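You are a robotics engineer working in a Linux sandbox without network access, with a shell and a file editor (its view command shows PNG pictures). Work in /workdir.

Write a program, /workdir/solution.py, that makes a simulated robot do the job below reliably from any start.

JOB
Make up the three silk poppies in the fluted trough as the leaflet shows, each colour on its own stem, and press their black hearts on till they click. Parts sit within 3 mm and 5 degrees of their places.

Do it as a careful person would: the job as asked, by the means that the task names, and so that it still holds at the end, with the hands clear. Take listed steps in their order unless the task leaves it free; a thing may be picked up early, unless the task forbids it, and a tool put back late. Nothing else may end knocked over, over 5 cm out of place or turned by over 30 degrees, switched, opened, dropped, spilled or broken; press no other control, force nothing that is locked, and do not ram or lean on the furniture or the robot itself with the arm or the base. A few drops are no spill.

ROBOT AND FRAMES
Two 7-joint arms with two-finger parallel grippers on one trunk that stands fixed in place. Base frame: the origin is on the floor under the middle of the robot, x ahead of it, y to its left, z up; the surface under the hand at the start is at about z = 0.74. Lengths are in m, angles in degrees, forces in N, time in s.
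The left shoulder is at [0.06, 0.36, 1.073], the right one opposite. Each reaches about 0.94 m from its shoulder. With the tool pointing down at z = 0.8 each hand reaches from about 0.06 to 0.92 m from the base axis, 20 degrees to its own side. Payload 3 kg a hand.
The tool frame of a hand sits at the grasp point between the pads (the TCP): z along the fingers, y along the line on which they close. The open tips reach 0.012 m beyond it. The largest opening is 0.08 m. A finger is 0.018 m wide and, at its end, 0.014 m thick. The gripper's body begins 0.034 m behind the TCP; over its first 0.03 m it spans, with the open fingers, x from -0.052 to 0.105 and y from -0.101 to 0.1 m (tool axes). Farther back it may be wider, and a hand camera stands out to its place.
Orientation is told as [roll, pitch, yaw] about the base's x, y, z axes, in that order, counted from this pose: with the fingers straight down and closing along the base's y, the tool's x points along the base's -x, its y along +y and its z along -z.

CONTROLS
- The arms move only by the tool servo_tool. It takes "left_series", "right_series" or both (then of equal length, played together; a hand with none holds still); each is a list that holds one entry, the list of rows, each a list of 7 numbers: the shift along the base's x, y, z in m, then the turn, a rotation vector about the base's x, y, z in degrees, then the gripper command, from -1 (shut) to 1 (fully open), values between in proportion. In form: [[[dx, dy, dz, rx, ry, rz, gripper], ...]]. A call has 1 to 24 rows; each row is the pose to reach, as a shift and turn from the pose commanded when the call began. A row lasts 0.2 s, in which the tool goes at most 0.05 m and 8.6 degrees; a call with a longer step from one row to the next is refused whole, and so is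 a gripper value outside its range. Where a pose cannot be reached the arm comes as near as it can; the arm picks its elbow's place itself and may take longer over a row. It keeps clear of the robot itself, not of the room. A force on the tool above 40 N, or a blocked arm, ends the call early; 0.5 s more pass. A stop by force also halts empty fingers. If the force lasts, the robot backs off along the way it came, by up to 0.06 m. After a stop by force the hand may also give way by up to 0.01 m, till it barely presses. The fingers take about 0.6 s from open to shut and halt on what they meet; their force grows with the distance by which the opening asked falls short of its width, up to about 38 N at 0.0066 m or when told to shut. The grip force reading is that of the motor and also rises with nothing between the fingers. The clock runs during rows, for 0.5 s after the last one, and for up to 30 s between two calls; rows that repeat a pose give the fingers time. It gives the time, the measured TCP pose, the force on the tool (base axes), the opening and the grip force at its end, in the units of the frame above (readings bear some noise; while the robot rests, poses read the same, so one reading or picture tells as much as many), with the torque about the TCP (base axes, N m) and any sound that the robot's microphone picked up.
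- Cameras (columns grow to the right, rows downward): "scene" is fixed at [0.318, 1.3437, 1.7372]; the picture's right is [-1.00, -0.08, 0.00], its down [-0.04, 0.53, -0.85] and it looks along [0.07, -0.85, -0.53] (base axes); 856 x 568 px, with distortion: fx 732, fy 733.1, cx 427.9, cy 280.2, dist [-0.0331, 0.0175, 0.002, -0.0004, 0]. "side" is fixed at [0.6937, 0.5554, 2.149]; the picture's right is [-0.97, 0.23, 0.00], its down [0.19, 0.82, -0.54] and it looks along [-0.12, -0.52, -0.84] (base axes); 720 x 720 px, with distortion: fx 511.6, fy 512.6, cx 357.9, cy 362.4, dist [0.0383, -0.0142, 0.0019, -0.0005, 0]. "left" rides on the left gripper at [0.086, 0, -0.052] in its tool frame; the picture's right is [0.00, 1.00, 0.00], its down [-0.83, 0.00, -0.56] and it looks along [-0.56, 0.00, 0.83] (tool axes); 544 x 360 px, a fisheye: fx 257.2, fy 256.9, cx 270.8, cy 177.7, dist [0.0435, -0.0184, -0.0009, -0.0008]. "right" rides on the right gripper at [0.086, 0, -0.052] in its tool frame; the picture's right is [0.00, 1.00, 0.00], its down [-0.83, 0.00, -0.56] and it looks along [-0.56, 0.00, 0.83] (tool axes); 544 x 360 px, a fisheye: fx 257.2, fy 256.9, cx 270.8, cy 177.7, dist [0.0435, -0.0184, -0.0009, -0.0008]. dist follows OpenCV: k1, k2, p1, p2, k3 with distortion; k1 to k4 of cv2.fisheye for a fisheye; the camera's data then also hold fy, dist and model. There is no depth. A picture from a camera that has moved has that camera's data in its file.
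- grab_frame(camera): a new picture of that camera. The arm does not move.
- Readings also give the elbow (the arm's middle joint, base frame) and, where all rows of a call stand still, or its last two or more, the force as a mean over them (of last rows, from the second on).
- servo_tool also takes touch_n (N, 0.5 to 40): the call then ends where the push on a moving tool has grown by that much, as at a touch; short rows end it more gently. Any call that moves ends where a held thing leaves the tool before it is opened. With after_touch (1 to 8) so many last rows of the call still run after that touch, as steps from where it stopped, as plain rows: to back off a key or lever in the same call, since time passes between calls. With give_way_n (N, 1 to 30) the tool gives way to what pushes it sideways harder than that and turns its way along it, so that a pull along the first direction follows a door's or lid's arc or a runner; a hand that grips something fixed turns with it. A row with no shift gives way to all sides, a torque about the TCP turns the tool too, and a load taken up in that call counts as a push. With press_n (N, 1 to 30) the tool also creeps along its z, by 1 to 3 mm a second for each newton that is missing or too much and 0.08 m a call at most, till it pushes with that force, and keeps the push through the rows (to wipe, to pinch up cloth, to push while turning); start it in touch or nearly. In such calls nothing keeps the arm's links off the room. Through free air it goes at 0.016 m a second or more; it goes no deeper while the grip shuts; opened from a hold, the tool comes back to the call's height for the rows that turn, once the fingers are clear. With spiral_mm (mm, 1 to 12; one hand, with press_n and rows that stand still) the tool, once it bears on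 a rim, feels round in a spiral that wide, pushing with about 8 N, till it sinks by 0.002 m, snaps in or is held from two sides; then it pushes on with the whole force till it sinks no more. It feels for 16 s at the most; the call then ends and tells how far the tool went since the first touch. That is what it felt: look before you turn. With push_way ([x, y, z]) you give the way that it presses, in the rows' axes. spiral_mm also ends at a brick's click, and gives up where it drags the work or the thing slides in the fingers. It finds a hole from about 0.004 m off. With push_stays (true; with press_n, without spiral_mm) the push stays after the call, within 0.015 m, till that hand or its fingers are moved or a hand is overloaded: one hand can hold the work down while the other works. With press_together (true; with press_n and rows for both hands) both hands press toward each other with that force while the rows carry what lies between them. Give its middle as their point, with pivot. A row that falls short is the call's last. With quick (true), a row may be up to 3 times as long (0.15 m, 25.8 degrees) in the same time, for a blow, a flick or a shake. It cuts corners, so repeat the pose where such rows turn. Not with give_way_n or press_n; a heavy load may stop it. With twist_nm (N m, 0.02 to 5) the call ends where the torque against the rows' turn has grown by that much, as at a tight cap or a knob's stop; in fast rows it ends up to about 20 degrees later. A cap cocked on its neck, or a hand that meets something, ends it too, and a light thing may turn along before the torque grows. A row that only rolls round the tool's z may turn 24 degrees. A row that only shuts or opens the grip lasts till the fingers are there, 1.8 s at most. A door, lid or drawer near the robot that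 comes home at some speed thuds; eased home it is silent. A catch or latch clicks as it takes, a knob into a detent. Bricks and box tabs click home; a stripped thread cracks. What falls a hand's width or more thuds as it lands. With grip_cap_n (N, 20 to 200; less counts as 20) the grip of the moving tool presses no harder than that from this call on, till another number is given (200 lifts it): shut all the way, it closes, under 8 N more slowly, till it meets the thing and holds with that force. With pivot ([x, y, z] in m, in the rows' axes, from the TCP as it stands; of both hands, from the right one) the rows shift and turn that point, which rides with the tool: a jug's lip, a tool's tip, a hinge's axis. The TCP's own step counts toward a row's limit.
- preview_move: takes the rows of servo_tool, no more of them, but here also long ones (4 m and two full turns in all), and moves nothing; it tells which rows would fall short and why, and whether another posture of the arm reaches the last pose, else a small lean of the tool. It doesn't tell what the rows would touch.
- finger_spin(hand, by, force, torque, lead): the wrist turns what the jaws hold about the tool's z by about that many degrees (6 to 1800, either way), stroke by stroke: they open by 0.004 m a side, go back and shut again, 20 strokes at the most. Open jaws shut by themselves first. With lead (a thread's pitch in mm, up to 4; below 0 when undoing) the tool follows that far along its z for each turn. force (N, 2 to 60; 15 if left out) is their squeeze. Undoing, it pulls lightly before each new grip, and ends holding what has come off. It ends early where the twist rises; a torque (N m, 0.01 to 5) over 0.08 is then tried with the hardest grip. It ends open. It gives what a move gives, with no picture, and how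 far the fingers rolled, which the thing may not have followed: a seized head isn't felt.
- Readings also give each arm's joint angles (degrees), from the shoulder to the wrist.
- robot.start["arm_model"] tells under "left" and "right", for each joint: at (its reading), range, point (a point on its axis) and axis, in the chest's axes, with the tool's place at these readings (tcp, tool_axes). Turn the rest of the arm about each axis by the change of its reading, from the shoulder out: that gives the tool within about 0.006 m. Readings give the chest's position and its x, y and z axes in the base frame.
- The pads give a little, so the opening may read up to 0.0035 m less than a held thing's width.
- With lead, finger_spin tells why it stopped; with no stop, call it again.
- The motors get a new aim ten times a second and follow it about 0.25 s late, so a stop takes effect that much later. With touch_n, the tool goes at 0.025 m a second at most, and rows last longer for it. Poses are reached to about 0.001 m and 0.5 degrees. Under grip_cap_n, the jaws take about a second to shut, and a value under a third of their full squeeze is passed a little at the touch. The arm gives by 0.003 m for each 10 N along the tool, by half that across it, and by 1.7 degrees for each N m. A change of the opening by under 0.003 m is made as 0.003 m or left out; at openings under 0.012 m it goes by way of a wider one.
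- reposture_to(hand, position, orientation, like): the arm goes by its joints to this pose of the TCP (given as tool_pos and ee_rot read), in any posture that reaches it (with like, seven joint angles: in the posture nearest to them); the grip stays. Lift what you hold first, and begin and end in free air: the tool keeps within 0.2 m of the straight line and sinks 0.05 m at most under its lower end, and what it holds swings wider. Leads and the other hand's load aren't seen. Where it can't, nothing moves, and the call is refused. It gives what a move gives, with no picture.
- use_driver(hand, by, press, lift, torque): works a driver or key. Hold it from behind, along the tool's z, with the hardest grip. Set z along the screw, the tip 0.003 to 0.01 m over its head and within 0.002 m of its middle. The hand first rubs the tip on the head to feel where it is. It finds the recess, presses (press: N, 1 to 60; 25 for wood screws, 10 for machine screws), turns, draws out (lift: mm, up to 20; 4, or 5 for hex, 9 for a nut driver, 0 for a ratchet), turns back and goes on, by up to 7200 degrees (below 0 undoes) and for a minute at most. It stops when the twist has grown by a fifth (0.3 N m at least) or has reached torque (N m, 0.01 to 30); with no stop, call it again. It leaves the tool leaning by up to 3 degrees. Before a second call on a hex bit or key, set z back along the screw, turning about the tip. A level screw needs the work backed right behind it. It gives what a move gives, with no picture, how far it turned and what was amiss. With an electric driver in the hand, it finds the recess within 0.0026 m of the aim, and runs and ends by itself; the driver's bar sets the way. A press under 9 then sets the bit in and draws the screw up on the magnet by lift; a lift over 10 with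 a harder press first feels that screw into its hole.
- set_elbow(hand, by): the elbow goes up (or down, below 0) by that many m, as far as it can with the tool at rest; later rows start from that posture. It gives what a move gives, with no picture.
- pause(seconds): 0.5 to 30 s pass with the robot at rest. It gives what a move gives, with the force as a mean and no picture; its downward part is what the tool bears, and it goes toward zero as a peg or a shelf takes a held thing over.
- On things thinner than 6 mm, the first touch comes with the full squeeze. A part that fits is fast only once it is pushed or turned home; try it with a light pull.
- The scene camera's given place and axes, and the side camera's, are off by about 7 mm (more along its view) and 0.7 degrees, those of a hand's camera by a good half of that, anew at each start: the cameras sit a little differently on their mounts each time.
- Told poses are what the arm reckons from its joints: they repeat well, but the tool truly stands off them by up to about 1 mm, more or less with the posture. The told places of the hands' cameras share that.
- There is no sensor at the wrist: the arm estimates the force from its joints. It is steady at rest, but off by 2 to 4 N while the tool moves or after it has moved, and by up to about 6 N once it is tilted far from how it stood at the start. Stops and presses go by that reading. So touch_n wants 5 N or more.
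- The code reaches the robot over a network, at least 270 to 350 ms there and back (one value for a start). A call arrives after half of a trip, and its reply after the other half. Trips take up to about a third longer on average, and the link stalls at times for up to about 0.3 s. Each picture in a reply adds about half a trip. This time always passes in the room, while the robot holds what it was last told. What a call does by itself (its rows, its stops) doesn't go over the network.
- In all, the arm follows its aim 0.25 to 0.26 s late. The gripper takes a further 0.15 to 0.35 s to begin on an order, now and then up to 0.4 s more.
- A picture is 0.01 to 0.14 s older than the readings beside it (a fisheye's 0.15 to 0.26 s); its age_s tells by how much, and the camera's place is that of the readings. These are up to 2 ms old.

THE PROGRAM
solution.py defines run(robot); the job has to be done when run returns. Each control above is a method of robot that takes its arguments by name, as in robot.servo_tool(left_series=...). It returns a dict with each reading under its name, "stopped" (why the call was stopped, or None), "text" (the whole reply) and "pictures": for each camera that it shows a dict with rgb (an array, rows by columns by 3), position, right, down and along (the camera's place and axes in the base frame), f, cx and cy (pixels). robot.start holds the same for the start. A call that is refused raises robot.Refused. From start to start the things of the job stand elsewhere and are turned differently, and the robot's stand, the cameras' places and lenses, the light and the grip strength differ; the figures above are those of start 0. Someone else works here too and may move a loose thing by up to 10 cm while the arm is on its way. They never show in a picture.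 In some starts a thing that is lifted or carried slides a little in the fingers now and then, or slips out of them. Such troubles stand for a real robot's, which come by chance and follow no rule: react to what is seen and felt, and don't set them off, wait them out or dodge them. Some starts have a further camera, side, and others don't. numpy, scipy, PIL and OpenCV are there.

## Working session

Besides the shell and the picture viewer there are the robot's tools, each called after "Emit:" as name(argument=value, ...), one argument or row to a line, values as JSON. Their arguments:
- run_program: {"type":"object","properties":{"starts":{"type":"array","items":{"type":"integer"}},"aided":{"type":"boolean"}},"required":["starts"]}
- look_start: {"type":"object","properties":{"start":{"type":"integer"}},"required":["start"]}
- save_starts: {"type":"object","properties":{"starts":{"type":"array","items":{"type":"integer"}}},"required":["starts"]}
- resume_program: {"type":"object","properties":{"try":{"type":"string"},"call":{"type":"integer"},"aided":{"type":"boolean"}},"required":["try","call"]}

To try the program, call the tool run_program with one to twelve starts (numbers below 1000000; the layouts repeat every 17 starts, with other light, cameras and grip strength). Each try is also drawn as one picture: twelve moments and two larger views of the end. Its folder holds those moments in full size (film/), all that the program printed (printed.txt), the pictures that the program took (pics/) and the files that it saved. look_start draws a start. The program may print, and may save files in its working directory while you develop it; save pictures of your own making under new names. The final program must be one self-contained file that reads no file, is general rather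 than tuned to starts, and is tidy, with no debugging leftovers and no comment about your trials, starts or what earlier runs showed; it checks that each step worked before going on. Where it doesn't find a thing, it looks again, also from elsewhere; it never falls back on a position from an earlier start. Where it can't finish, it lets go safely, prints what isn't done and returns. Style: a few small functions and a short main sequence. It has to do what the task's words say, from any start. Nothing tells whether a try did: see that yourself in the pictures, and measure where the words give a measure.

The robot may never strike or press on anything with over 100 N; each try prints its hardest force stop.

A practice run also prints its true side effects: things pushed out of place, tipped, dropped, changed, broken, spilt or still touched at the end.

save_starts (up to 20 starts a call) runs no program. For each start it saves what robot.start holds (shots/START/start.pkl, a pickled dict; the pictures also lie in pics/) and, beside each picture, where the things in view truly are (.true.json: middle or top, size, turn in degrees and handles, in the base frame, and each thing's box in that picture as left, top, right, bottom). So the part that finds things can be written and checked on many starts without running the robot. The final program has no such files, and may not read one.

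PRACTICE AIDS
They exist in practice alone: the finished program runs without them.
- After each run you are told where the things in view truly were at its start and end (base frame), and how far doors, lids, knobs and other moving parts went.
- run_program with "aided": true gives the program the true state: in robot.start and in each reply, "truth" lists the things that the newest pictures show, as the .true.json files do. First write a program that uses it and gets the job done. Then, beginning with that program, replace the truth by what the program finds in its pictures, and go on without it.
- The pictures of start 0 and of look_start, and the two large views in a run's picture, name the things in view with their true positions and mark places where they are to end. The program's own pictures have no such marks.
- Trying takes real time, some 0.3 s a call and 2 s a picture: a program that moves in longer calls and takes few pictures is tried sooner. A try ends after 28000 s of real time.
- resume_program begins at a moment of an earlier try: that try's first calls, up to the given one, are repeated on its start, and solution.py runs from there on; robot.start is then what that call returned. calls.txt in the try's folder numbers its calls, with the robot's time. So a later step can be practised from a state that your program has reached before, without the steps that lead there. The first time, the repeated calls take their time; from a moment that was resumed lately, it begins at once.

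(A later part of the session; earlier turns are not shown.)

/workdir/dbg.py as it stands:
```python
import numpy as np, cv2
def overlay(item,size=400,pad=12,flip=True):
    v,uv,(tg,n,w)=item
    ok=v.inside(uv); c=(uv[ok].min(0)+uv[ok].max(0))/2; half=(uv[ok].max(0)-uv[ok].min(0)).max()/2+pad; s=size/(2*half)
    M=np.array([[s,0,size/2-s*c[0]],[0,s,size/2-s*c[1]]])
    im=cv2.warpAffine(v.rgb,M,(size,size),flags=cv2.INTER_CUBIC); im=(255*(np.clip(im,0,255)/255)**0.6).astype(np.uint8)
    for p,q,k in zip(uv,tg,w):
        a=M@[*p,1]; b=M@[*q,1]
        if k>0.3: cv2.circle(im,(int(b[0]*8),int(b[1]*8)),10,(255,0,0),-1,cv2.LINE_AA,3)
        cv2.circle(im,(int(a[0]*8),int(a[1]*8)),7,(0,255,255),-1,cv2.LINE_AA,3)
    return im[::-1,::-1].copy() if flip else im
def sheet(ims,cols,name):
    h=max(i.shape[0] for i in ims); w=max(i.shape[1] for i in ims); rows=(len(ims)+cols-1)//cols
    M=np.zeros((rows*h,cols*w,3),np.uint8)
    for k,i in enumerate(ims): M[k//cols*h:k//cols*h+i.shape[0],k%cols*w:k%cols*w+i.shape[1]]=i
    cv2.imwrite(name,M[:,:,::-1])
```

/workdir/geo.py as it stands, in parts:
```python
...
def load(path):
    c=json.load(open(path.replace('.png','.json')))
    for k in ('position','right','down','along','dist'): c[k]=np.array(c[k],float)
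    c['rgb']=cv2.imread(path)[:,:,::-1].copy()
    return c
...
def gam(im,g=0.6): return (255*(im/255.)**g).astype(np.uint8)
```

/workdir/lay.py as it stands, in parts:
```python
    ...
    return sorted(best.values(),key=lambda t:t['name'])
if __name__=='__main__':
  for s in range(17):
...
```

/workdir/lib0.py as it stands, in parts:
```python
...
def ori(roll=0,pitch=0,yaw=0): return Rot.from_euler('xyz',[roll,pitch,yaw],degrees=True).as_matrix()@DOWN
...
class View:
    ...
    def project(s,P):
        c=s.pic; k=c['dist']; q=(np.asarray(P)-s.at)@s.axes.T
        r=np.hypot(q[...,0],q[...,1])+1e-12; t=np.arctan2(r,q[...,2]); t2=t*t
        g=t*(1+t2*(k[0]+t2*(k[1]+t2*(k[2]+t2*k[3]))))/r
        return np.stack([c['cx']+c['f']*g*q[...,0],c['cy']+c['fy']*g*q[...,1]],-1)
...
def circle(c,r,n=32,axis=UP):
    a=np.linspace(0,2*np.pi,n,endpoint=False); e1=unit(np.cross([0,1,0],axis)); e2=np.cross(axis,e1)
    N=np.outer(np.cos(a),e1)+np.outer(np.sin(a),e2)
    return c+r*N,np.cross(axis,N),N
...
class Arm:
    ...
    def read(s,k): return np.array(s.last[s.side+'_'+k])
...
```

View /workdir/v/leaf016.png

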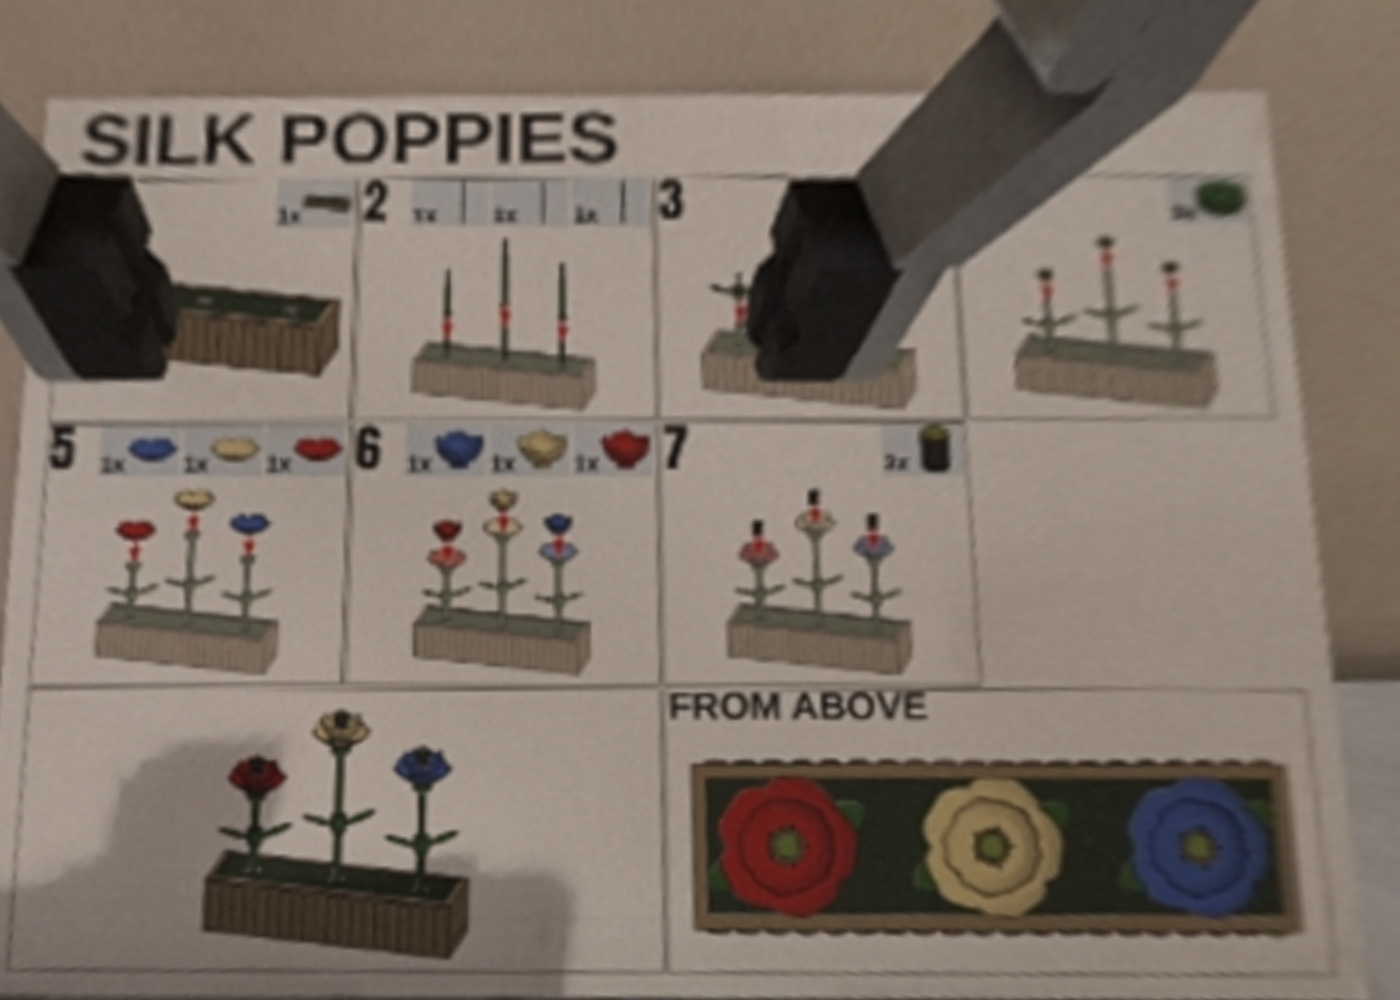

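View /workdir/start0/pics/000_side.png

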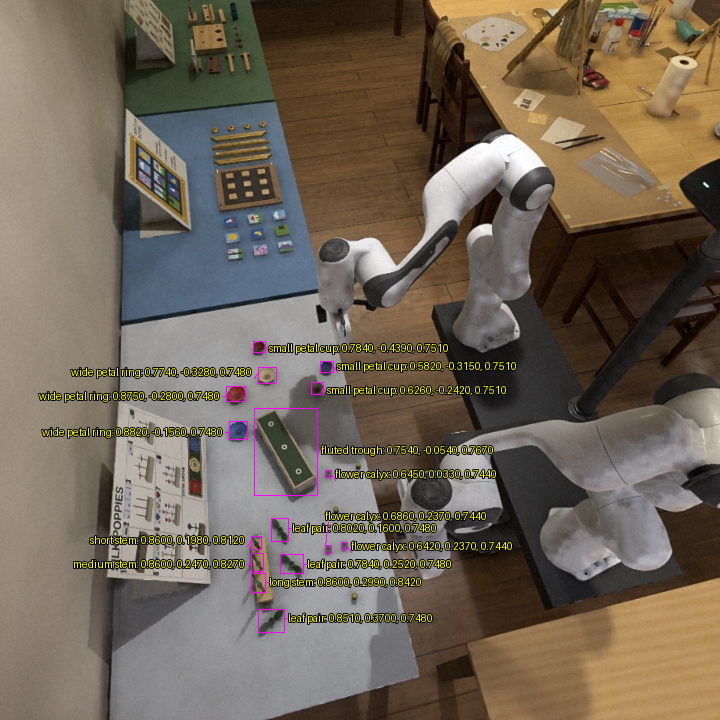

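```bash
cd /workdir
python3 - <<'E'
import pickle,re,numpy as np
exec(open('lib0.py').read())
o=pickle.load(open('runs/020_start9/e.pkl','rb'))
S=np.array([0.06,-0.36,1.073]); rows=[]
for (d,z,h,t),txt in o.items():
    p=np.array([0.06+d*np.cos(0.26),-0.36+d*np.sin(0.26),z]); R=ori(0,-t,h+15)
    w=p-0.207*R[:,2]-S; ax=w@R[:,2]; rad=np.sqrt(w@w-ax*ax)
    ok='every row is in reach' in txt or not re.search(r'rows? .{0,10}3',txt)
    rows.append((np.hypot(ax,rad-0.088),ok,d,z,h,t))
rows.sort()
print('fail min',[tuple(np.round(r,3)) for r in rows if not r[1]][:22])
print('ok max',[tuple(np.round(r,3)) for r in rows if r[1]][-6:])
e=pickle.load(open('runs/019_start103/e.pkl','rb'))
print(e.keys()); print(len(e['left']),len(e['parts']),type(e['parts'][0]),[type(x) for x in e['parts'][0]]); print(e['T'][:2]); print(e['left'][0].keys())
for r in ['010','011','012','013','014','015','016','017','018']:
    import glob
    for f in glob.glob(f'runs/{r}_*/e.pkl'):
        e=pickle.load(open(f,'rb')); print(f,type(e),len(e), list(e)[:12] if isinstance(e,dict) else [type(x).__name__ for x in e][:5])
E
cat shw.py; nproc; free -g | head -2
```

```text
fail min [(np.float64(0.723), np.float64(0.0), np.float64(0.86), np.float64(0.757), np.float64(0.0), np.float64(20.0)), (np.float64(0.725), np.float64(0.0), np.float64(0.82), np.float64(0.757), np.float64(-60.0), np.float64(10.0)), (np.float64(0.725), np.float64(0.0), np.float64(0.82), np.float64(0.757), np.float64(60.0), np.float64(10.0)), (np.float64(0.726), np.float64(0.0), np.float64(0.62), np.float64(0.95), np.float64(0.0), np.float64(-50.0)), (np.float64(0.728), np.float64(0.0), np.float64(0.86), np.float64(0.95), np.float64(-60.0), np.float64(30.0)), (np.float64(0.728), np.float64(0.0), np.float64(0.86), np.float64(0.95), np.float64(120.0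), np.float64(-30.0)), (np.float64(0.728), np.float64(0.0), np.float64(0.86), np.float64(0.95), np.float64(-120.0), np.float64(-30.0)), (np.float64(0.728), np.float64(0.0), np.float64(0.86), np.float64(0.95), np.float64(60.0), np.float64(30.0)), (np.float64(0.728), np.float64(0.0), np.float64(0.78), np.float64(0.757), np.float64(90.0), np.float64(-50.0)), (np.float64(0.729), np.float64(0.0), np.float64(0.78), np.float64(0.757), np.float64(-90.0), np.float64(-50.0)), (np.float64(0.73), np.float64(0.0), np.float64(0.86), np.float64(0.757), np.float64(-30.0), np.float64(20.0)), (np.float64(0.73), np.float64(0.0), np.float64(0.86), np.float64(0.757), np.float64(30.0), np.float64(20.0)), (np.float64(0.731), np.float64(0.0), np.float64(0.62), np.float64(0.757), np.float64(0.0), np.float64(-50.0)), (np.float64(0.732), np.float64(0.0), np.float64(0.9), np.float64(0.757), np.float64(0.0), np.float64(40.0)), (np.float64(0.732), np.float64(0.0), np.float64(0.9), np.float64(0.95), np.float64(-30.0), np.float64(30.0)), (np.float64(0.732), np.float64(0.0), np.float64(0.9), np.float64(0.95), np.float64(30.0), np.float64(30.0)), (np.float64(0.734), np.float64(0.0), np.float64(0.86), np.float64(0.757), np.float64(120.0), np.float64(-50.0)), (np.float64(0.734), np.float64(0.0), np.float64(0.86), np.float64(0.757), np.float64(-120.0), np.float64(-50.0)), (np.float64(0.736), np.float64(0.0), np.float64(0.86), np.float64(0.757), np.float64(-60.0), np.float64(40.0)), (np.float64(0.736), np.float64(0.0), np.float64(0.78), np.float64(0.95), np.float64(-120.0), np.float64(20.0)), (np.float64(0.737), np.float64(0.0), np.float64(0.86), np.float64(0.757), np.float64(60.0), np.float64(40.0)), (np.float64(0.737), np.float64(0.0), np.float64(0.78), np.float64(0.95), np.float64(120.0), np.float64(20.0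))]
ok max [(np.float64(0.719), np.float64(1.0), np.float64(0.78), np.float64(0.757), np.float64(90.0), np.float64(40.0)), (np.float64(0.72), np.float64(1.0), np.float64(0.9), np.float64(0.95), np.float64(0.0), np.float64(30.0)), (np.float64(0.721), np.float64(1.0), np.float64(0.74), np.float64(0.757), np.float64(-120.0), np.float64(30.0)), (np.float64(0.721), np.float64(1.0), np.float64(0.74), np.float64(0.757), np.float64(60.0), np.float64(-30.0)), (np.float64(0.722), np.float64(1.0), np.float64(0.74), np.float64(0.757), np.float64(-60.0), np.float64(-30.0)), (np.float64(0.722), np.float64(1.0), np.float64(0.74), np.float64(0.757), np.float64(120.0), np.float64(30.0))]
dict_keys(['left', 'right', 'mleft', 'tourleft', 'parts', 'mright', 'tourright', 'T'])
2 8 <class 'tuple'> [<class 'dict'>, <class 'dict'>]
[{'name': 'fluted trough', 'centre': [0.799, -0.043, 0.767], 'size': [0.248, 0.068, 0.054], 'yaw': -76.0, 'tilt': 0, 'foot_top_z': [0.74, 0.794]}, {'name': 'short stem', 'centre': [0.86, 0.198, 0.812], 'size': [0.012, 0.012, 0.136], 'yaw': -90.0, 'tilt': 0, 'foot_top_z': [0.744, 0.88]}]
dict_keys(['position', 'right', 'down', 'along', 'f', 'cx', 'cy', 'fy', 'dist', 'model', 'age_s', 'rgb'])
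runs/010_start9/e.pkl <class 'list'> 9 ['dict', 'dict', 'dict', 'dict', 'dict']
runs/011_start9/e.pkl <class 'list'> 16 ['dict', 'dict', 'dict', 'dict', 'dict']
runs/013_start9/e.pkl <class 'list'> 9 ['dict', 'dict', 'dict', 'dict', 'dict']
runs/014_start9/e.pkl <class 'list'> 5 ['dict', 'dict', 'dict', 'dict', 'dict']
runs/015_start9/e.pkl <class 'list'> 2 ['dict', 'dict']
runs/016_start9/e.pkl <class 'list'> 2 ['dict', 'dict']
runs/017_start9/e.pkl <class 'list'> 11 ['dict', 'dict', 'dict', 'dict', 'dict']
runs/018_start9/e.pkl <class 'dict'> 10 ['HL', 'HR', 'mL', 'mR', 'ring', 'cup', 'leaf', 'calyx', 'heart', 'stem']
import pickle,cv2,numpy as np,sys
from geo import *
from dbg import sheet
L=pickle.load(open(sys.argv[1],'rb'))
z=float(sys.argv[2]) if len(sys.argv)>2 else 1.5
w=int(240/z); h=int(210/z); cy=int(sys.argv[3]) if len(sys.argv)>3 else 180
ims=[cv2.resize(gam(p['rgb'],0.6)[::-1,::-1][max(cy-h,0):cy+h,272-w:272+w],None,fx=z,fy=z,interpolation=cv2.INTER_CUBIC) for p in L]
sheet(ims,3,'v/a.png')
2
               total        used        free      shared  buff/cache   available
Mem:               3           0           3           0           0           3
```

```bash
cd /workdir && python3 - <<'E'
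import pickle,numpy as np,cv2
from dbg import sheet
ims=[]
for s in (103,108):
    e=pickle.load(open(f'runs/019_start{s}/e.pkl','rb'))
    for side in('left','right'):
        for p in e[side][:2]: ims.append(p['rgb'][::-1,::-1])
sheet(ims,3,'v/a.png')
E
```

```text
(no output)
```

View /workdir/v/a.png

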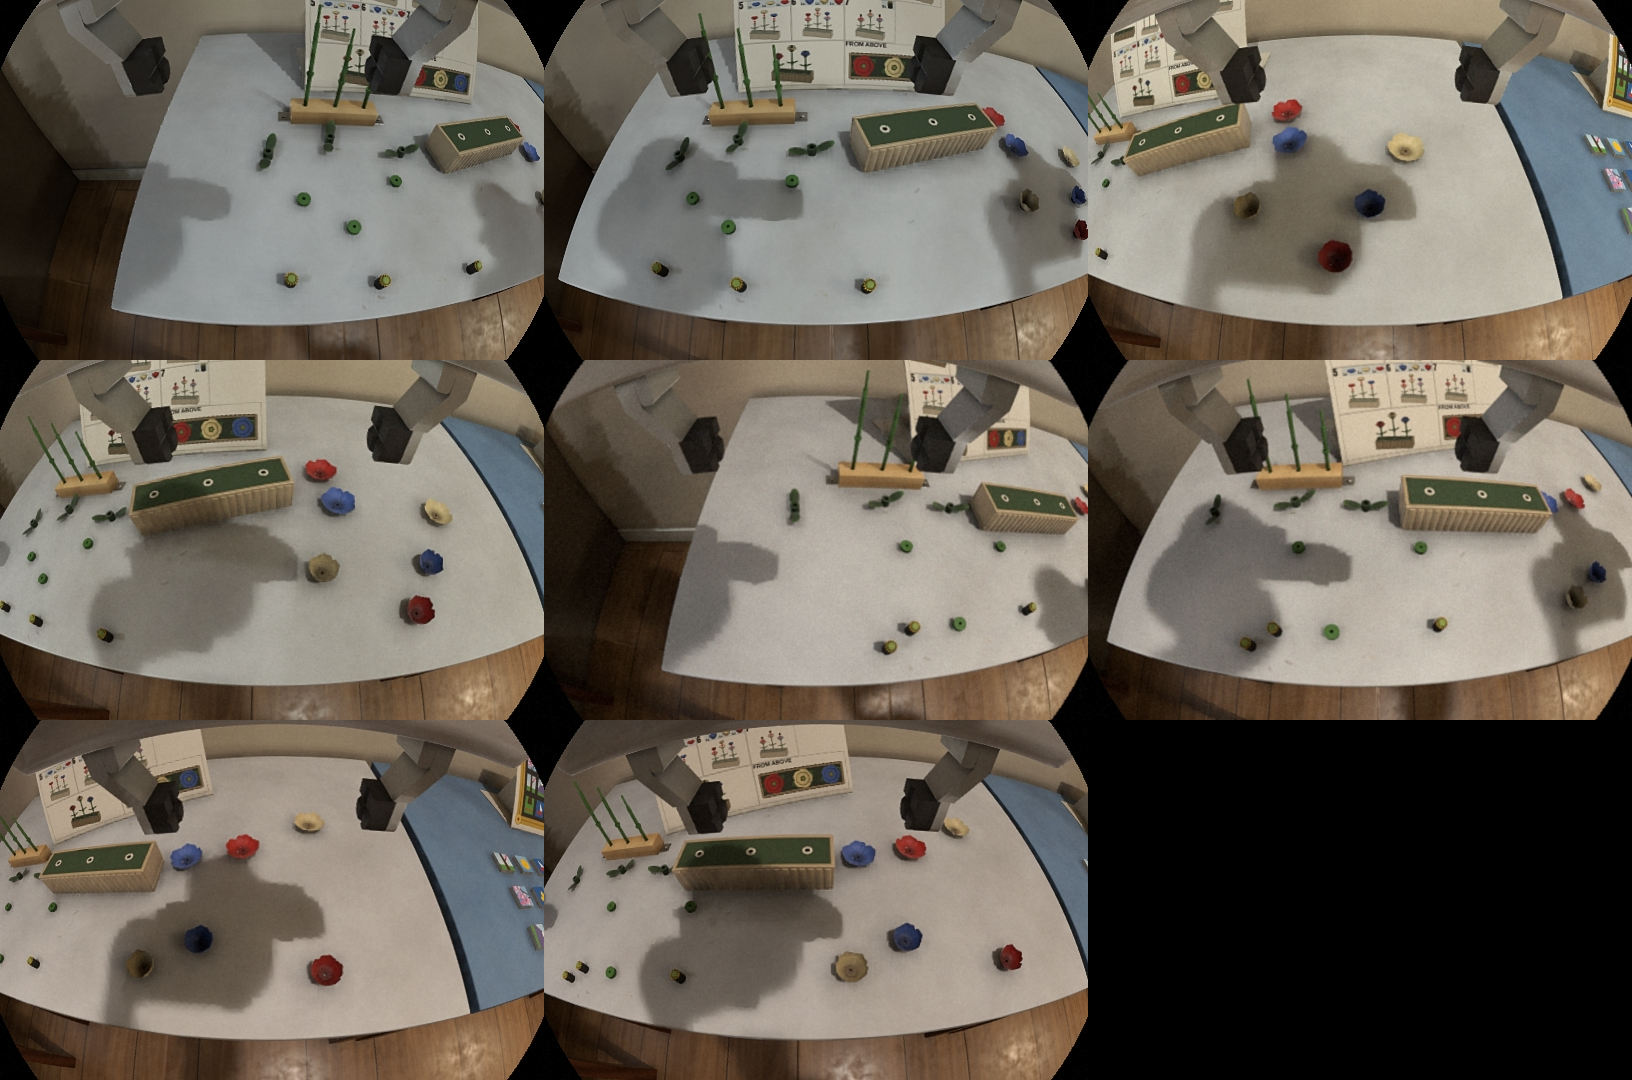

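```bash
cd /workdir; cat t.py | head -60; python3 - <<'E'
import pickle,numpy as np,cv2
from dbg import sheet
from geo import gam
exec(open('lib0.py').read())
p=pickle.load(open('petal.pkl','rb')); print(type(p)); 
for k in p: print(k,np.round(p[k],2) if not isinstance(p[k],(tuple,list)) else [np.round(x,2) for x in p[k]])
e=pickle.load(open('runs/018_start9/e.pkl','rb'))
print(e['mL'],e['mR'],type(e['ring']),len(e['ring']))
ims=[]
for k,c in (('ring',(0.785,-0.326,0.748)),('cup',(0.589,-0.337,0.751))):
    for pic in e[k]:
        v=View(pic,e['mR']); u=v.project(np.array(c)); d=np.linalg.norm(v.at-c); s=260/(0.075/d*257)*(1 if k=='ring' else 1.35)
        M=np.array([[-s,0,130+s*u[0]],[0,-s,130+s*u[1]]]); ims.append(gam(cv2.warpAffine(pic['rgb'],M,(260,260),flags=cv2.INTER_CUBIC),0.6))
    ims.append(ims[-1]*0)
sheet(ims,6,'v/a.png')
E
```

```text
from sil import *
import glob
D={(d[0],d[1]):d[3] for d in pickle.load(open('mounts.pkl','rb'))}
IM=np.full((700,1400,3),255,np.uint8)
COL={'r':(0,0,255),'orange':(0,150,255),'grey':(120,120,120),'lime':(0,255,0),'g':(0,110,0),'c':(200,200,0)}
def dots(k,x,y,c):
    for a,b in zip(x,y): cv2.circle(IM,(int(k*700+300+a*250),int((250 if k==0 else 100)-b*250)),1,COL[c],-1)
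for k in(0,1):
    for g in np.arange(-2.5,2,0.5):
        cv2.line(IM,(int(k*700+300+g*250),0),(int(k*700+300+g*250),700),(0,0,0) if g==0 else (220,220,220)) if abs(g)<1.2 or g>0 else 0
        y=int((250 if k==0 else 100)-g*250); cv2.line(IM,(k*700,y),(k*700+699,y),(0,0,0) if g==0 else (220,220,220))
X,Y=np.meshgrid(np.linspace(0.57,0.92,40),np.linspace(-0.46,0.42,90)); G=np.stack([X,Y,X*0+0.74],-1)
for f in sorted(glob.glob('runs/019*/e.pkl')):
    if '105' in f: continue
    L=pickle.load(open(f,'rb'))
    for side in('left','right'):
        m=D[f[14:17],side]; vs=[View(p,m) for p in L[side]]+[View(p,m) for t,p in L['parts'] if (t['centre'][1]>0)==(side=='left')]
        W=[]
        for v in vs:
            uv=v.project(G); s=v.sample(uv)[v.inside(uv,10)]; b=s.sum(1); W.append(np.median(s[b>np.percentile(b,60)],0))
        print(f[14:17],side,np.round(W[0]),[int(w.mean()) for w in W], 'noise %.1f'%np.std((v.rgb-cv2.GaussianBlur(v.rgb,(0,0),2))[250:300,200:340]))
        for v in vs:
            im=np.log((cv2.GaussianBlur(v.rgb,(0,0),1)+4)/(W[0]+4)).astype(np.float32); v.rgb=im
            def plot(P,c,ms=3):
                uv=v.project(P[None]); s=v.sample(uv)[v.inside(uv,10)]
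                dots(0,s[:,0]-s[:,1],s[:,2]-s[:,1],c); dots(1,s[:,0]-s[:,2],s.mean(1),c)
            for t in L['T']:
                c=np.array(t['centre']); a=np.radians(t['yaw'])
                if np.linalg.norm(c-v.at)>0.42: continue
                if t['name'] in('wide petal ring','small petal cup'):
                    plot(circle(c+[0,0,0.002],0.017 if 'ring' in t['name'] else 0.011,8)[0],'r' if 'ring' in t['name'] else 'orange')
                    if np.linalg.norm(c-v.at)>0.2: plot(circle(c*[1,1,0]+[0,0,0.74],0.045,8)[0],'grey')
                elif 'calyx' in t['name']: plot(circle(c,0.005,4)[0],'lime')
                elif 'leaf' in t['name']: plot(c+np.outer([-.02,0,.02],[np.cos(a),np.sin(a),0])+[0,0,.002],'g')
                elif 'stem' in t['name']: plot(c+np.outer([-.02,0,.02],UP),'c')
cv2.imwrite('v/a.png',IM)
<class 'dict'>
ring [ 7.800e+00  5.000e+00  7.360e+00  1.665e+01  2.368e+01  2.876e+01
  1.620e+00  6.590e+00  9.400e+00  1.492e+01  1.010e+00  1.040e+00
  1.020e+00  9.700e-01  9.300e-01  9.100e-01  8.500e-01  9.000e-01
  9.200e-01  9.300e-01  9.800e-01  1.020e+00  1.030e+00  1.000e+00
  9.700e-01  9.800e-01  1.000e+00  9.700e-01  8.600e-01  8.000e-01
  8.900e-01  9.700e-01  1.020e+00  1.020e+00  9.900e-01  9.800e-01
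  1.010e+00  1.040e+00  1.010e+00  9.200e-01  8.300e-01  8.200e-01
  9.600e-01  1.000e+00  9.900e-01  9.800e-01  1.010e+00  1.040e+00
  1.040e+00  1.010e+00  9.400e-01  9.100e-01  8.400e-01  9.100e-01
  9.300e-01  9.400e-01  9.900e-01  1.030e+00  1.030e+00  9.900e-01
  9.800e-01  9.800e-01  9.900e-01  9.200e-01  8.000e-01  9.000e-01
  9.700e-01  9.800e-01  9.600e-01  9.700e-01  2.600e-01 -3.400e-01
 -1.440e+00 -6.600e-01 -4.500e-01 -6.200e-01 -1.370e+00 -2.900e-01
 -2.000e-02  1.200e-01 -2.200e-01  4.100e-01  9.400e-01  9.600e-01
  2.200e-01  1.040e+00  9.500e-01  6.500e-01 -9.000e-02  2.800e-01]
cup [ 7.92  4.    7.44  6.58 17.3  18.92  4.88  4.27 18.45 20.48  0.98  1.37
  0.91  0.98  0.95  0.95  1.23  0.72  0.93  1.23  0.95  1.03  1.28  0.99
  0.97  0.93  0.93  0.99  1.03  0.69  0.73  1.01  1.06  1.03  1.03  1.03
  1.05  1.03  0.98  0.96  1.02  0.96  0.97  0.97  0.97  0.79  0.91  0.92
  0.96  0.98  0.74  0.72  0.69  0.72  0.74  0.96  0.98  1.04  0.93  1.05
  0.98  0.97  0.98  0.98  0.67  0.69  0.75  0.96  0.97  0.95  0.91  0.42
 -2.25  0.32  1.82 -0.55  0.66 -0.47 -1.08 -0.65  0.23 -0.65 -1.   -0.35
  1.46 -0.66 -0.6  -0.24  1.52  0.49]
[ 0.00289074  0.00093334 -0.00554587  0.00074795  0.00497293  0.00318278] [ 0.00143745  0.00304858 -0.00088606  0.00217014 -0.00463876  0.00088353] <class 'list'> 11
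```

View /workdir/v/a.png

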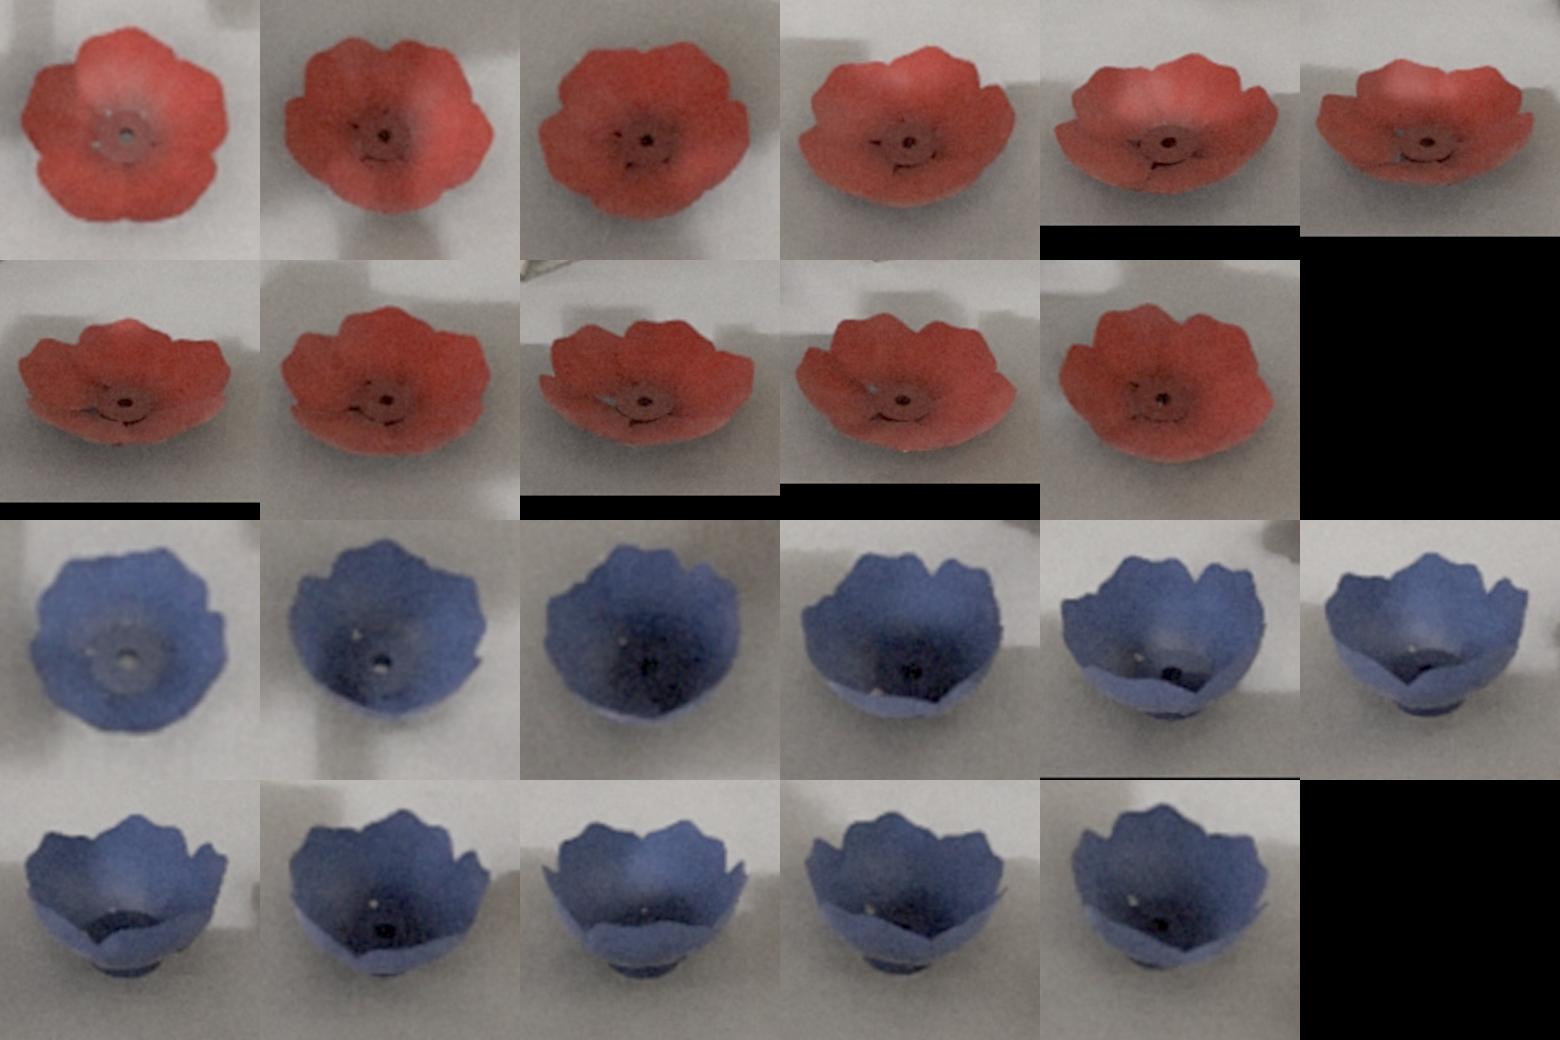

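```bash
mkdir -p /workdir/src && cd /workdir && cat > src/a_geometry.py <<'E'
"""Makes up three silk poppies in the trough, as the leaflet shows.

Everything is found with the hand cameras, by laying models of the parts over their outlines in the pictures.
A part and the pin that it goes on are each measured from the same two places relative to the hand, so that
the errors of the camera cancel. Poses are 4 x 4 matrices; a thing's z runs up its axis from its foot.
"""
import copy
import itertools

import cv2
import numpy as np
from scipy import ndimage
from scipy.spatial import cKDTree
from scipy.spatial.transform import Rotation

TABLE = 0.74
UP = np.array([0.0, 0.0, 1.0])


class Trouble(Exception):
    """A step did not work out."""


# ---------------------------------------------------------------- geometry

def unit(vectors):
    return vectors / np.maximum(np.linalg.norm(vectors, axis=-1, keepdims=True), 1e-12)


def wrap(angle, period=360):
    return (angle + period / 2) % period - period / 2


def frame(position=(0, 0, 0), yaw=0, pitch=0):
    pose = np.eye(4)
    pose[:3, :3] = Rotation.from_euler("yz", [pitch, yaw], degrees=True).as_matrix()
    pose[:3, 3] = position
    return pose


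def tool_frame(position, heading, tilt):
    """The hand faces `heading` and leans back by `tilt`, which lowers its camera."""
    return frame(position, heading, 180 - tilt)


def heading_of(tool):
    return np.degrees(np.arctan2(-tool[0, 1], tool[1, 1]))


def tilt_of(tool):
    return np.degrees(np.arctan2(-tool[2, 0], -tool[2, 2]))


def yaw_of(pose):
    return np.degrees(np.arctan2(pose[1, 0] - pose[0, 1], pose[0, 0] + pose[1, 1]))


def lean_of(pose):
    return np.degrees(np.arccos(np.clip(pose[2, 2], -1, 1)))


def place(pose, points):
    return np.asarray(points) @ pose[:3, :3].T + pose[:3, 3]


def shifted(pose, shift):
    moved = pose.copy()
    moved[:3, 3] += shift
    return moved


def turned(pose, rotation, about):
    """The pose turned by a rotation vector (degrees) about a point."""
    turn = np.eye(4)
    turn[:3, :3] = Rotation.from_rotvec(rotation, degrees=True).as_matrix()
    return shifted(turn @ shifted(pose, -about), about)


def turn_between(start, end):
    return Rotation.from_matrix(end[:3, :3] @ start[:3, :3].T).as_rotvec(degrees=True)
E
cat > src/c_camera.py <<'E'


# ---------------------------------------------------------------- pictures

CAMERA_AT = np.array([0.0863, 0.0, -0.052])
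CAMERA_AXES = np.array([[0, 1, 0], [-0.827, 0, -0.5622], [-0.5622, 0, 0.827]])


def ramp(values, low, high):
    return np.clip((values - low) / (high - low), 0, 1)


class View:
    """A hand camera's picture. `mount` is the camera's offset from its told place, `white` the table's colour."""

    def __init__(self, picture, gap, mount, white):
        self.picture, self.gap, self.white = picture, gap, white
        self.rgb = picture["rgb"].astype(np.float32)
        told = np.array([picture["right"], picture["down"], picture["along"]], float)
        self.tool = np.eye(4)
        self.tool[:3, :3] = Rotation.from_matrix(told.T @ CAMERA_AXES).as_matrix()
        self.tool[:3, 3] = picture["position"] - self.tool[:3, :3] @ CAMERA_AT
        self.camera = np.eye(4)
        self.camera[:3, :3] = CAMERA_AXES.T
        self.camera[:3, 3] = CAMERA_AT
        self.camera = self.tool @ mount @ self.camera
        self.tints = {}
        rows, columns = np.indices(self.rgb.shape[:2])
        self.clear = (np.hypot(columns - picture["cx"], rows - picture["cy"]) < 272).astype(np.uint8)
        self.clear[:3] = self.clear[-3:] = self.clear[:, :3] = self.clear[:, -3:] = 0

    def seen_from(self, pose):
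        """The same view, with coordinates counted in the frame `pose`."""
        view = copy.copy(self)
        view.camera = np.linalg.inv(pose) @ self.camera
        return view

    def without(self, *clouds):
        """The same view, blind where the convex hulls of these points cover it."""
        view = copy.copy(self)
        view.clear = self.clear.copy()
        for points in clouds:
            cv2.fillConvexPoly(view.clear, cv2.convexHull(np.rint(self.project(points)).astype(np.int32)), 0)
        return view

    def project(self, points):
        lens, local = self.picture, (points - self.camera[:3, 3]) @ self.camera[:3, :3]
        radius = np.hypot(local[..., 0], local[..., 1]) + 1e-12
        angle = np.arctan2(radius, local[..., 2])
        bent = angle * np.polyval([*lens["dist"][::-1], 1], np.minimum(angle, 1.25) ** 2)
        return local[..., :2] * (bent / radius)[..., None] * [lens["f"], lens["fy"]] + [lens["cx"], lens["cy"]]

    def sample(self, image, pixels, method=cv2.INTER_LINEAR):
        grid = pixels.reshape(-1, pixels.shape[-2], 2).astype(np.float32)
        return cv2.remap(image, grid, None, method).reshape(pixels.shape[:-1] + image.shape[2:])

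    def sees(self, pixels):
        return self.sample(self.clear, pixels, cv2.INTER_NEAREST)

    def tint(self, colour):
        """How much each pixel looks like this colour (0 to 1), whatever the shade that it lies in."""
        if not self.tints:
            shade = np.log((cv2.GaussianBlur(self.rgb, (0, 0), 0.9) + 4) / (self.white + 4)).astype(np.float32)
            red, blue, light = shade[..., 0] - shade[..., 1], shade[..., 2] - shade[..., 1], shade.mean(-1)
            green = ramp(-red - 0.35 * blue, 0.03, 0.15)
            self.tints.update(
                red=ramp(red, 0.25, 0.5), blue=ramp(blue - red, 0.08, 0.3), green=green,
                cream=ramp(red - blue, 0.18, 0.36) * ramp(red, 0.42, 0.3) * ramp(red, -0.06, 0.02),
                dark=ramp(light, -0.95, -1.4), white=ramp(light, -1.15, -0.8) * (1 - green),
                black=np.maximum(ramp(light, -1.0, -1.5) * ramp(-red, 0.2, 0.1), ramp(-blue, 0.35, 0.6) * ramp(-red, 0.2, 0.1)))
        return self.tints[colour]


def outline(view, shape, pose, fine=4):
    """The model's outline in the picture: its pixels, their outward normals and the model's points there."""
    pixels = view.project(place(pose, shape.points))
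    corner = np.floor(pixels.min(0)) - 2
    canvas = np.zeros(((pixels.max(0) - corner + 3) * fine).astype(int)[::-1], np.uint8)
    for quad in np.rint((pixels - corner) * fine * 16).astype(np.int32)[shape.quads]:
        cv2.fillConvexPoly(canvas, quad, 1, cv2.LINE_8, 4)
    contour = max(cv2.findContours(canvas, cv2.RETR_EXTERNAL, cv2.CHAIN_APPROX_NONE)[0], key=len)[:, 0] / fine + corner
    along = unit(ndimage.gaussian_filter1d(contour, 4, 0, 1, mode="wrap"))[::6]
    contour = ndimage.gaussian_filter1d(contour, 2, 0, mode="wrap")[::6]
    return contour, along[:, ::-1] * [-1, 1], shape.points[cKDTree(pixels).query(contour)[1]]


def edges(view, colour, pixels, normals, reach):
    """How far along each normal the thing's colour ends in the picture, and how sure that is."""
    steps = np.arange(-reach - 2, reach + 2.1, 0.25)
    lines = np.array([pixels[:, None] + steps[:, None] * normals[:, None] + side * normals[:, None, ::-1] * [-1, 1]
                      for side in (-1, 0, 1)])
    profile = view.sample(view.rgb, lines, cv2.INTER_CUBIC).mean(0)
    slope = 4 * np.linalg.norm(ndimage.gaussian_filter1d(profile, 2.5, 1, 1, mode="nearest"), axis=2)
    tint = view.sample(view.tint(colour), lines).mean(0)
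    ends = np.maximum(tint[:, :-16] - tint[:, 16:], 0) * view.sees(lines).min(0)[:, 8:-8]
    before, here, after = slope[:, 7:-9], slope[:, 8:-8], slope[:, 9:-7]
    sure = (here >= before) * (here >= after) * ramp(here, 1, 7) * ramp(ends, 0, 0.5)
    best = np.arange(len(pixels)), np.argmax(sure * np.sqrt(here) * np.exp(-0.5 * (steps[8:-8] / reach) ** 2), 1)
    bend = np.minimum(before[best] - 2 * here[best] + after[best], -1e-6)
    return steps[8:-8][best[1]] + 0.125 * (before[best] - after[best]) / bend * (sure[best] > 0), sure[best]


def fit(views, thing, pose, spread, reaches=(6, 3, 2, 1.5)):
    """Moves the thing's model from `pose` onto its edges; returns the pose and the share of the outline that fits.

    `spread` tells how far it may be off: along x, y, z (mm) and about them (degrees)."""
    scale = np.array(spread) * [1e-3, 1e-3, 1e-3, 1, 1, 1]
    middle = place(pose, UP * thing.shape.hold)

    def moved(change):
        return shifted(turned(pose, (change * scale)[3:], middle), (change * scale)[:3])

    change = np.zeros(6)
    for reach in reaches:
        now, nudged, rows = moved(change), [moved(change + nudge) for nudge in 1e-3 * np.eye(6)], []
        for view in views:
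            pixels, normals, points = outline(view, thing.shape, now)
            motion = np.array([view.project(place(other, points)) for other in nudged]) - view.project(place(now, points))
            rows.append(np.c_[1e3 * (motion * normals).sum(2).T, *edges(view, thing.colour, pixels, normals, reach),
                              view.sees(pixels)])
        rows = np.concatenate(rows)
        slopes, offsets, sure, seen = rows[:, :6], *rows[:, 6:].T
        weights = sure
        for _ in range(8):
            step = np.linalg.solve(slopes.T @ (slopes * weights[:, None]) + np.eye(6), slopes.T @ (weights * offsets) - change)
            misses = offsets - slopes @ step
            weights = sure / (1 + (misses / (0.3 * reach)) ** 2)
        change += step
    return moved(change), np.sum((np.abs(misses) < 0.8) & (sure > 0.2)) / max(seen.sum(), 20)
E
cat > shapefit.py <<'E'
import pickle,sys
exec(open('src/a_geometry.py').read()); exec(open('src/c_camera.py').read())
from types import SimpleNamespace as NS
from dbg import sheet
def old_mount(m):
    C=np.eye(4); C[:3,:3]=CAMERA_AXES.T; C[:3,3]=CAMERA_AT
    D=np.eye(4); D[:3,:3]=Rotation.from_rotvec(m[3:]).as_matrix().T; D[:3,3]=m[:3]
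    return C@D@np.linalg.inv(C)
def lathe(profile,n=28):
    r,z=np.array(profile,float).T; a=np.linspace(0,2*np.pi,n+1)
    return np.stack([np.outer(r,np.cos(a)),np.outer(r,np.sin(a)),np.outer(z,a*0+1)],-1)
def mesh(*grids):
    V=[];Q=[];k=0
    for g in grids:
        i=k+np.arange(g[...,0].size).reshape(g.shape[:2]); k+=i.size
        V.append(g.reshape(-1,3)/1000); Q.append(np.stack([i[:-1,:-1],i[:-1,1:],i[1:,1:],i[1:,:-1]],-1).reshape(-1,4))
    return NS(points=np.concatenate(V),quads=np.concatenate(Q),hold=0.01)
def white_of(v):
    s=v.rgb[60:300,120:420].reshape(-1,3); b=s.sum(1); return np.median(s[b>np.percentile(b,70)],0)
def show(v,shape,pose,colour,size=300,reach=1.5,pad=10):
    uv,n,_=outline(v,shape,pose); off,w=edges(v,colour,uv,n,reach); ok=v.sees(uv)>0
    if not ok.any(): ok[:]=True
    c=(uv[ok].min(0)+uv[ok].max(0))/2; half=(uv[ok].max(0)-uv[ok].min(0)).max()/2+pad; s=size/(2*half)
    M=np.array([[-s,0,size/2+s*c[0]],[0,-s,size/2+s*c[1]]])
    im=cv2.warpAffine(v.rgb,M,(size,size),flags=cv2.INTER_CUBIC); im=(255*(np.clip(im,0,255)/255)**0.6).astype(np.uint8)
    for p,q,k,o in zip(uv,uv+off[:,None]*n,w,ok):
        a=M@[*p,1]; b=M@[*q,1]
        if k>0.2: cv2.circle(im,(int(b[0]*8),int(b[1]*8)),9,(255,255,0),-1,cv2.LINE_AA,3)
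        cv2.circle(im,(int(a[0]*8),int(a[1]*8)),6,(0,255,255) if o else (255,0,255),-1,cv2.LINE_AA,3)
    return im
def shapefit(views,colour,build,x0,sd,pose,reaches,reg=None,viewsd=0.15):
    """build(x)->shape ; per-view image shifts are free to viewsd px"""
    x=x0=np.array(x0,float); sd=np.array(sd,float); n=len(x); nv=len(views); y=np.zeros(2*nv)
    for reach in reaches:
        S=build(x); Sd=[build(x+d).points for d in np.diag(sd*1e-3)]; J=[];r=[];W=[]
        for k,v in enumerate(views):
            uv,nn,pts=outline(v,S,pose); i=cKDTree(S.points).query(pts)[1]; off,w=edges(v,colour,uv,nn,reach); u=v.project(place(pose,S.points[i]))
            j=np.zeros((len(uv),n+2*nv)); j[:,:n]=np.array([((v.project(place(pose,P[i]))-u)*nn).sum(1)/1e-3 for P in Sd]).T; j[:,n+2*k:n+2*k+2]=nn*viewsd
            J.append(j); r.append(off); W.append(w)
        J,r,W=map(np.concatenate,(J,r,W)); wt=W; Pm=np.eye(n+2*nv)
        if reg is not None: Pm[:n,:n]+=reg*np.outer(sd,sd)
        for it in range(8):
            d=np.linalg.solve(J.T@(J*wt[:,None])/0.25+Pm,J.T@(wt*r)/0.25-Pm@np.r_[(x-x0)/sd,y*0]); e=r-J@d; wt=W/(1+(e/(0.3*reach))**2)
        x=x+sd*d[:n]
    print('share',np.mean((np.abs(e)<0.6)&(W>0.2)).round(2),'med',np.median(np.abs(e[W>0.2])).round(3))
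    return x
def petals(x):
    hub,r,z,rim,wob=x[:2],x[2:6],x[6:10],x[10:70],x[70:90]
    a=np.linspace(0,2*np.pi,61); rim=np.r_[rim,rim[0]]; u=np.linspace(0,1,8)[:,None]*rim; k=np.linspace(0,1,4)
    R=np.polyval(np.polyfit(k,r,3),u)+u*np.interp(a,a[:60:3],wob,period=2*np.pi); Z=np.polyval(np.polyfit(k,z,3),u)
    return mesh(lathe([(0,0),(hub[0],0),(hub[0],hub[1]),(0,hub[1])]),np.stack([R*np.cos(a),R*np.sin(a),Z],-1))
def smooth(n,w):
    D=np.eye(n)*2-np.roll(np.eye(n),1,1)-np.roll(np.eye(n),-1,1); return D.T@D*w
if __name__=='__main__':
    from scipy.optimize import least_squares
    e=pickle.load(open('runs/018_start9/e.pkl','rb')); old=pickle.load(open('petal.pkl','rb')); out={}; ims=[]
    for kind,colour,c,yaw,hz in (('ring','red',(0.785,-0.326,0.74),-73,0.005),('cup','blue',(0.589,-0.337,0.74),-32,0.004)):
        vs=[View(p,0.08,old_mount(e['mR']),np.ones(3)) for p in e[kind]]; w=np.max([white_of(v) for v in vs],0); print(w)
        for v in vs: v.white=w
        # hole by its dark middle
        obs=[]; h0=np.array(c)+[0,0,hz]
        for k,v in enumerate(vs):
            if k in ((0,) if kind=='ring' else (0,1,2,5,6,8,9,10)): continue
            u=v.project(h0); g=cv2.GaussianBlur(v.rgb.sum(2),(0,0),1.5)-cv2.GaussianBlur(v.rgb.sum(2),(0,0),5); x0,y0=np.rint(u).astype(int)
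            P=g[y0-6:y0+7,x0-6:x0+7]; j,i=np.unravel_index(P.argmin(),P.shape); x0+=i-6; y0+=j-6; P=-g[y0-7:y0+8,x0-7:x0+8]; P=np.maximum(P-0.4*P[7,7],0)
            lab,_=ndimage.label(P>0); cy,cx=ndimage.center_of_mass(P*(lab==lab[7,7])); obs.append((v,np.array([x0-7+cx,y0-7+cy])))
        r=least_squares(lambda p:np.concatenate([v.project(p)-u for v,u in obs]),h0,x_scale=1e-3); print(kind,'hole',r.x.round(4),r.fun.round(1))
        x0=old[kind].copy()
        if kind=='cup': x0=np.r_[7.9,4,7.5,13.5,17.5,19.5,3,7,14,21,np.tile([1,1,.99,.97,.94,.9,.85,.9,.94,.97,.99,1],5),np.zeros(20)]
        x0[70:]=0; sd=np.r_[.3,.1,[1]*8,[.05]*60,[1]*20]; reg=np.zeros((90,90)); reg[10:70,10:70]=smooth(60,100); reg[70:,70:]=smooth(20,1)
        pose=frame(c,yaw); pose,q=fit(vs,NS(shape=petals(x0),colour=colour),pose,[2,2,2,.01,.01,.01]); print(pose[:3,3].round(4),q)
        if kind=='ring': pose[:2,3]=r.x[:2]
        x=shapefit(vs,colour,petals,x0,sd,pose,(5,4,3,2,2,1.5,1.5),reg); out[kind]=x; print(np.round(x,2).tolist())
        ims+=[show(v,petals(x),pose,colour,260) for v in vs]; ims.append(ims[-1]*0)
    sheet(ims,6,'v/a.png'); pickle.dump(out,open('petal2.pkl','wb'))
E
python3 --version; time python3 shapefit.py
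```

```text
Python 3.13.15
[157. 152. 148.]
ring hole [ 0.7845 -0.3247  0.7441] [ 0.   0.1 -0.9 -0.  -0.6 -0.3 -0.6 -1.   0.4 -0.7 -0.2  0.2  0.4 -0.4
 -0.   0.3 -1.   1.1 -0.6  0.6]
[ 0.7846 -0.3249  0.7408] 0.6926782273603083
share 0.91 med 0.15
[7.8, 5.0, 7.19, 17.19, 24.05, 28.71, 1.46, 7.2, 10.01, 14.64, 1.01, 1.05, 1.04, 0.99, 0.93, 0.91, 0.84, 0.89, 0.92, 0.94, 0.99, 1.04, 1.05, 1.01, 0.98, 0.98, 1.0, 0.95, 0.8, 0.79, 0.89, 0.99, 1.04, 1.02, 0.98, 0.99, 1.03, 1.04, 0.99, 0.88, 0.79, 0.84, 0.97, 1.01, 0.99, 0.98, 1.02, 1.05, 1.04, 1.01, 0.92, 0.89, 0.81, 0.88, 0.92, 0.95, 0.99, 1.04, 1.05, 1.01, 0.98, 0.98, 0.99, 0.94, 0.8, 0.86, 0.96, 0.99, 0.97, 0.97, 0.36, -0.26, -0.79, -0.35, 0.15, 0.14, -0.18, 0.17, 0.4, 0.09, -0.27, -0.04, 0.36, 0.22, -0.34, 0.2, 0.25, 0.27, -0.24, 0.22]
[151. 146. 142.]
cup hole [ 0.5913 -0.3373  0.7402] [-3.7  3.5  2.3 -2.9  1.2  0.5]
[ 0.5878 -0.3357  0.7415] 0.48589562764456984
share 0.88 med 0.156
[8.9, 4.0, 7.11, 15.04, 17.64, 20.08, 2.48, 9.03, 12.96, 21.73, 0.99, 1.02, 1.01, 0.97, 0.94, 0.92, 0.88, 0.91, 0.93, 0.95, 0.98, 1.01, 1.01, 0.99, 0.97, 0.98, 0.98, 0.95, 0.83, 0.87, 0.93, 0.98, 1.01, 0.99, 0.98, 0.99, 1.0, 1.0, 0.98, 0.91, 0.85, 0.89, 0.93, 0.97, 0.99, 0.99, 1.0, 1.01, 0.99, 0.95, 0.93, 0.91, 0.87, 0.91, 0.93, 0.94, 0.96, 1.0, 1.02, 1.0, 0.97, 0.97, 0.98, 0.96, 0.85, 0.85, 0.96, 0.98, 0.97, 0.96, 0.36, 0.6, 0.83, 0.25, 0.14, 0.13, 0.45, -0.26, -0.4, -0.3, -0.43, -0.71, -0.54, -0.12, 0.18, -0.26, 0.13, 0.16, 0.49, 0.49]
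real	0m3.120s
user	0m4.506s
sys	0m0.258s
```

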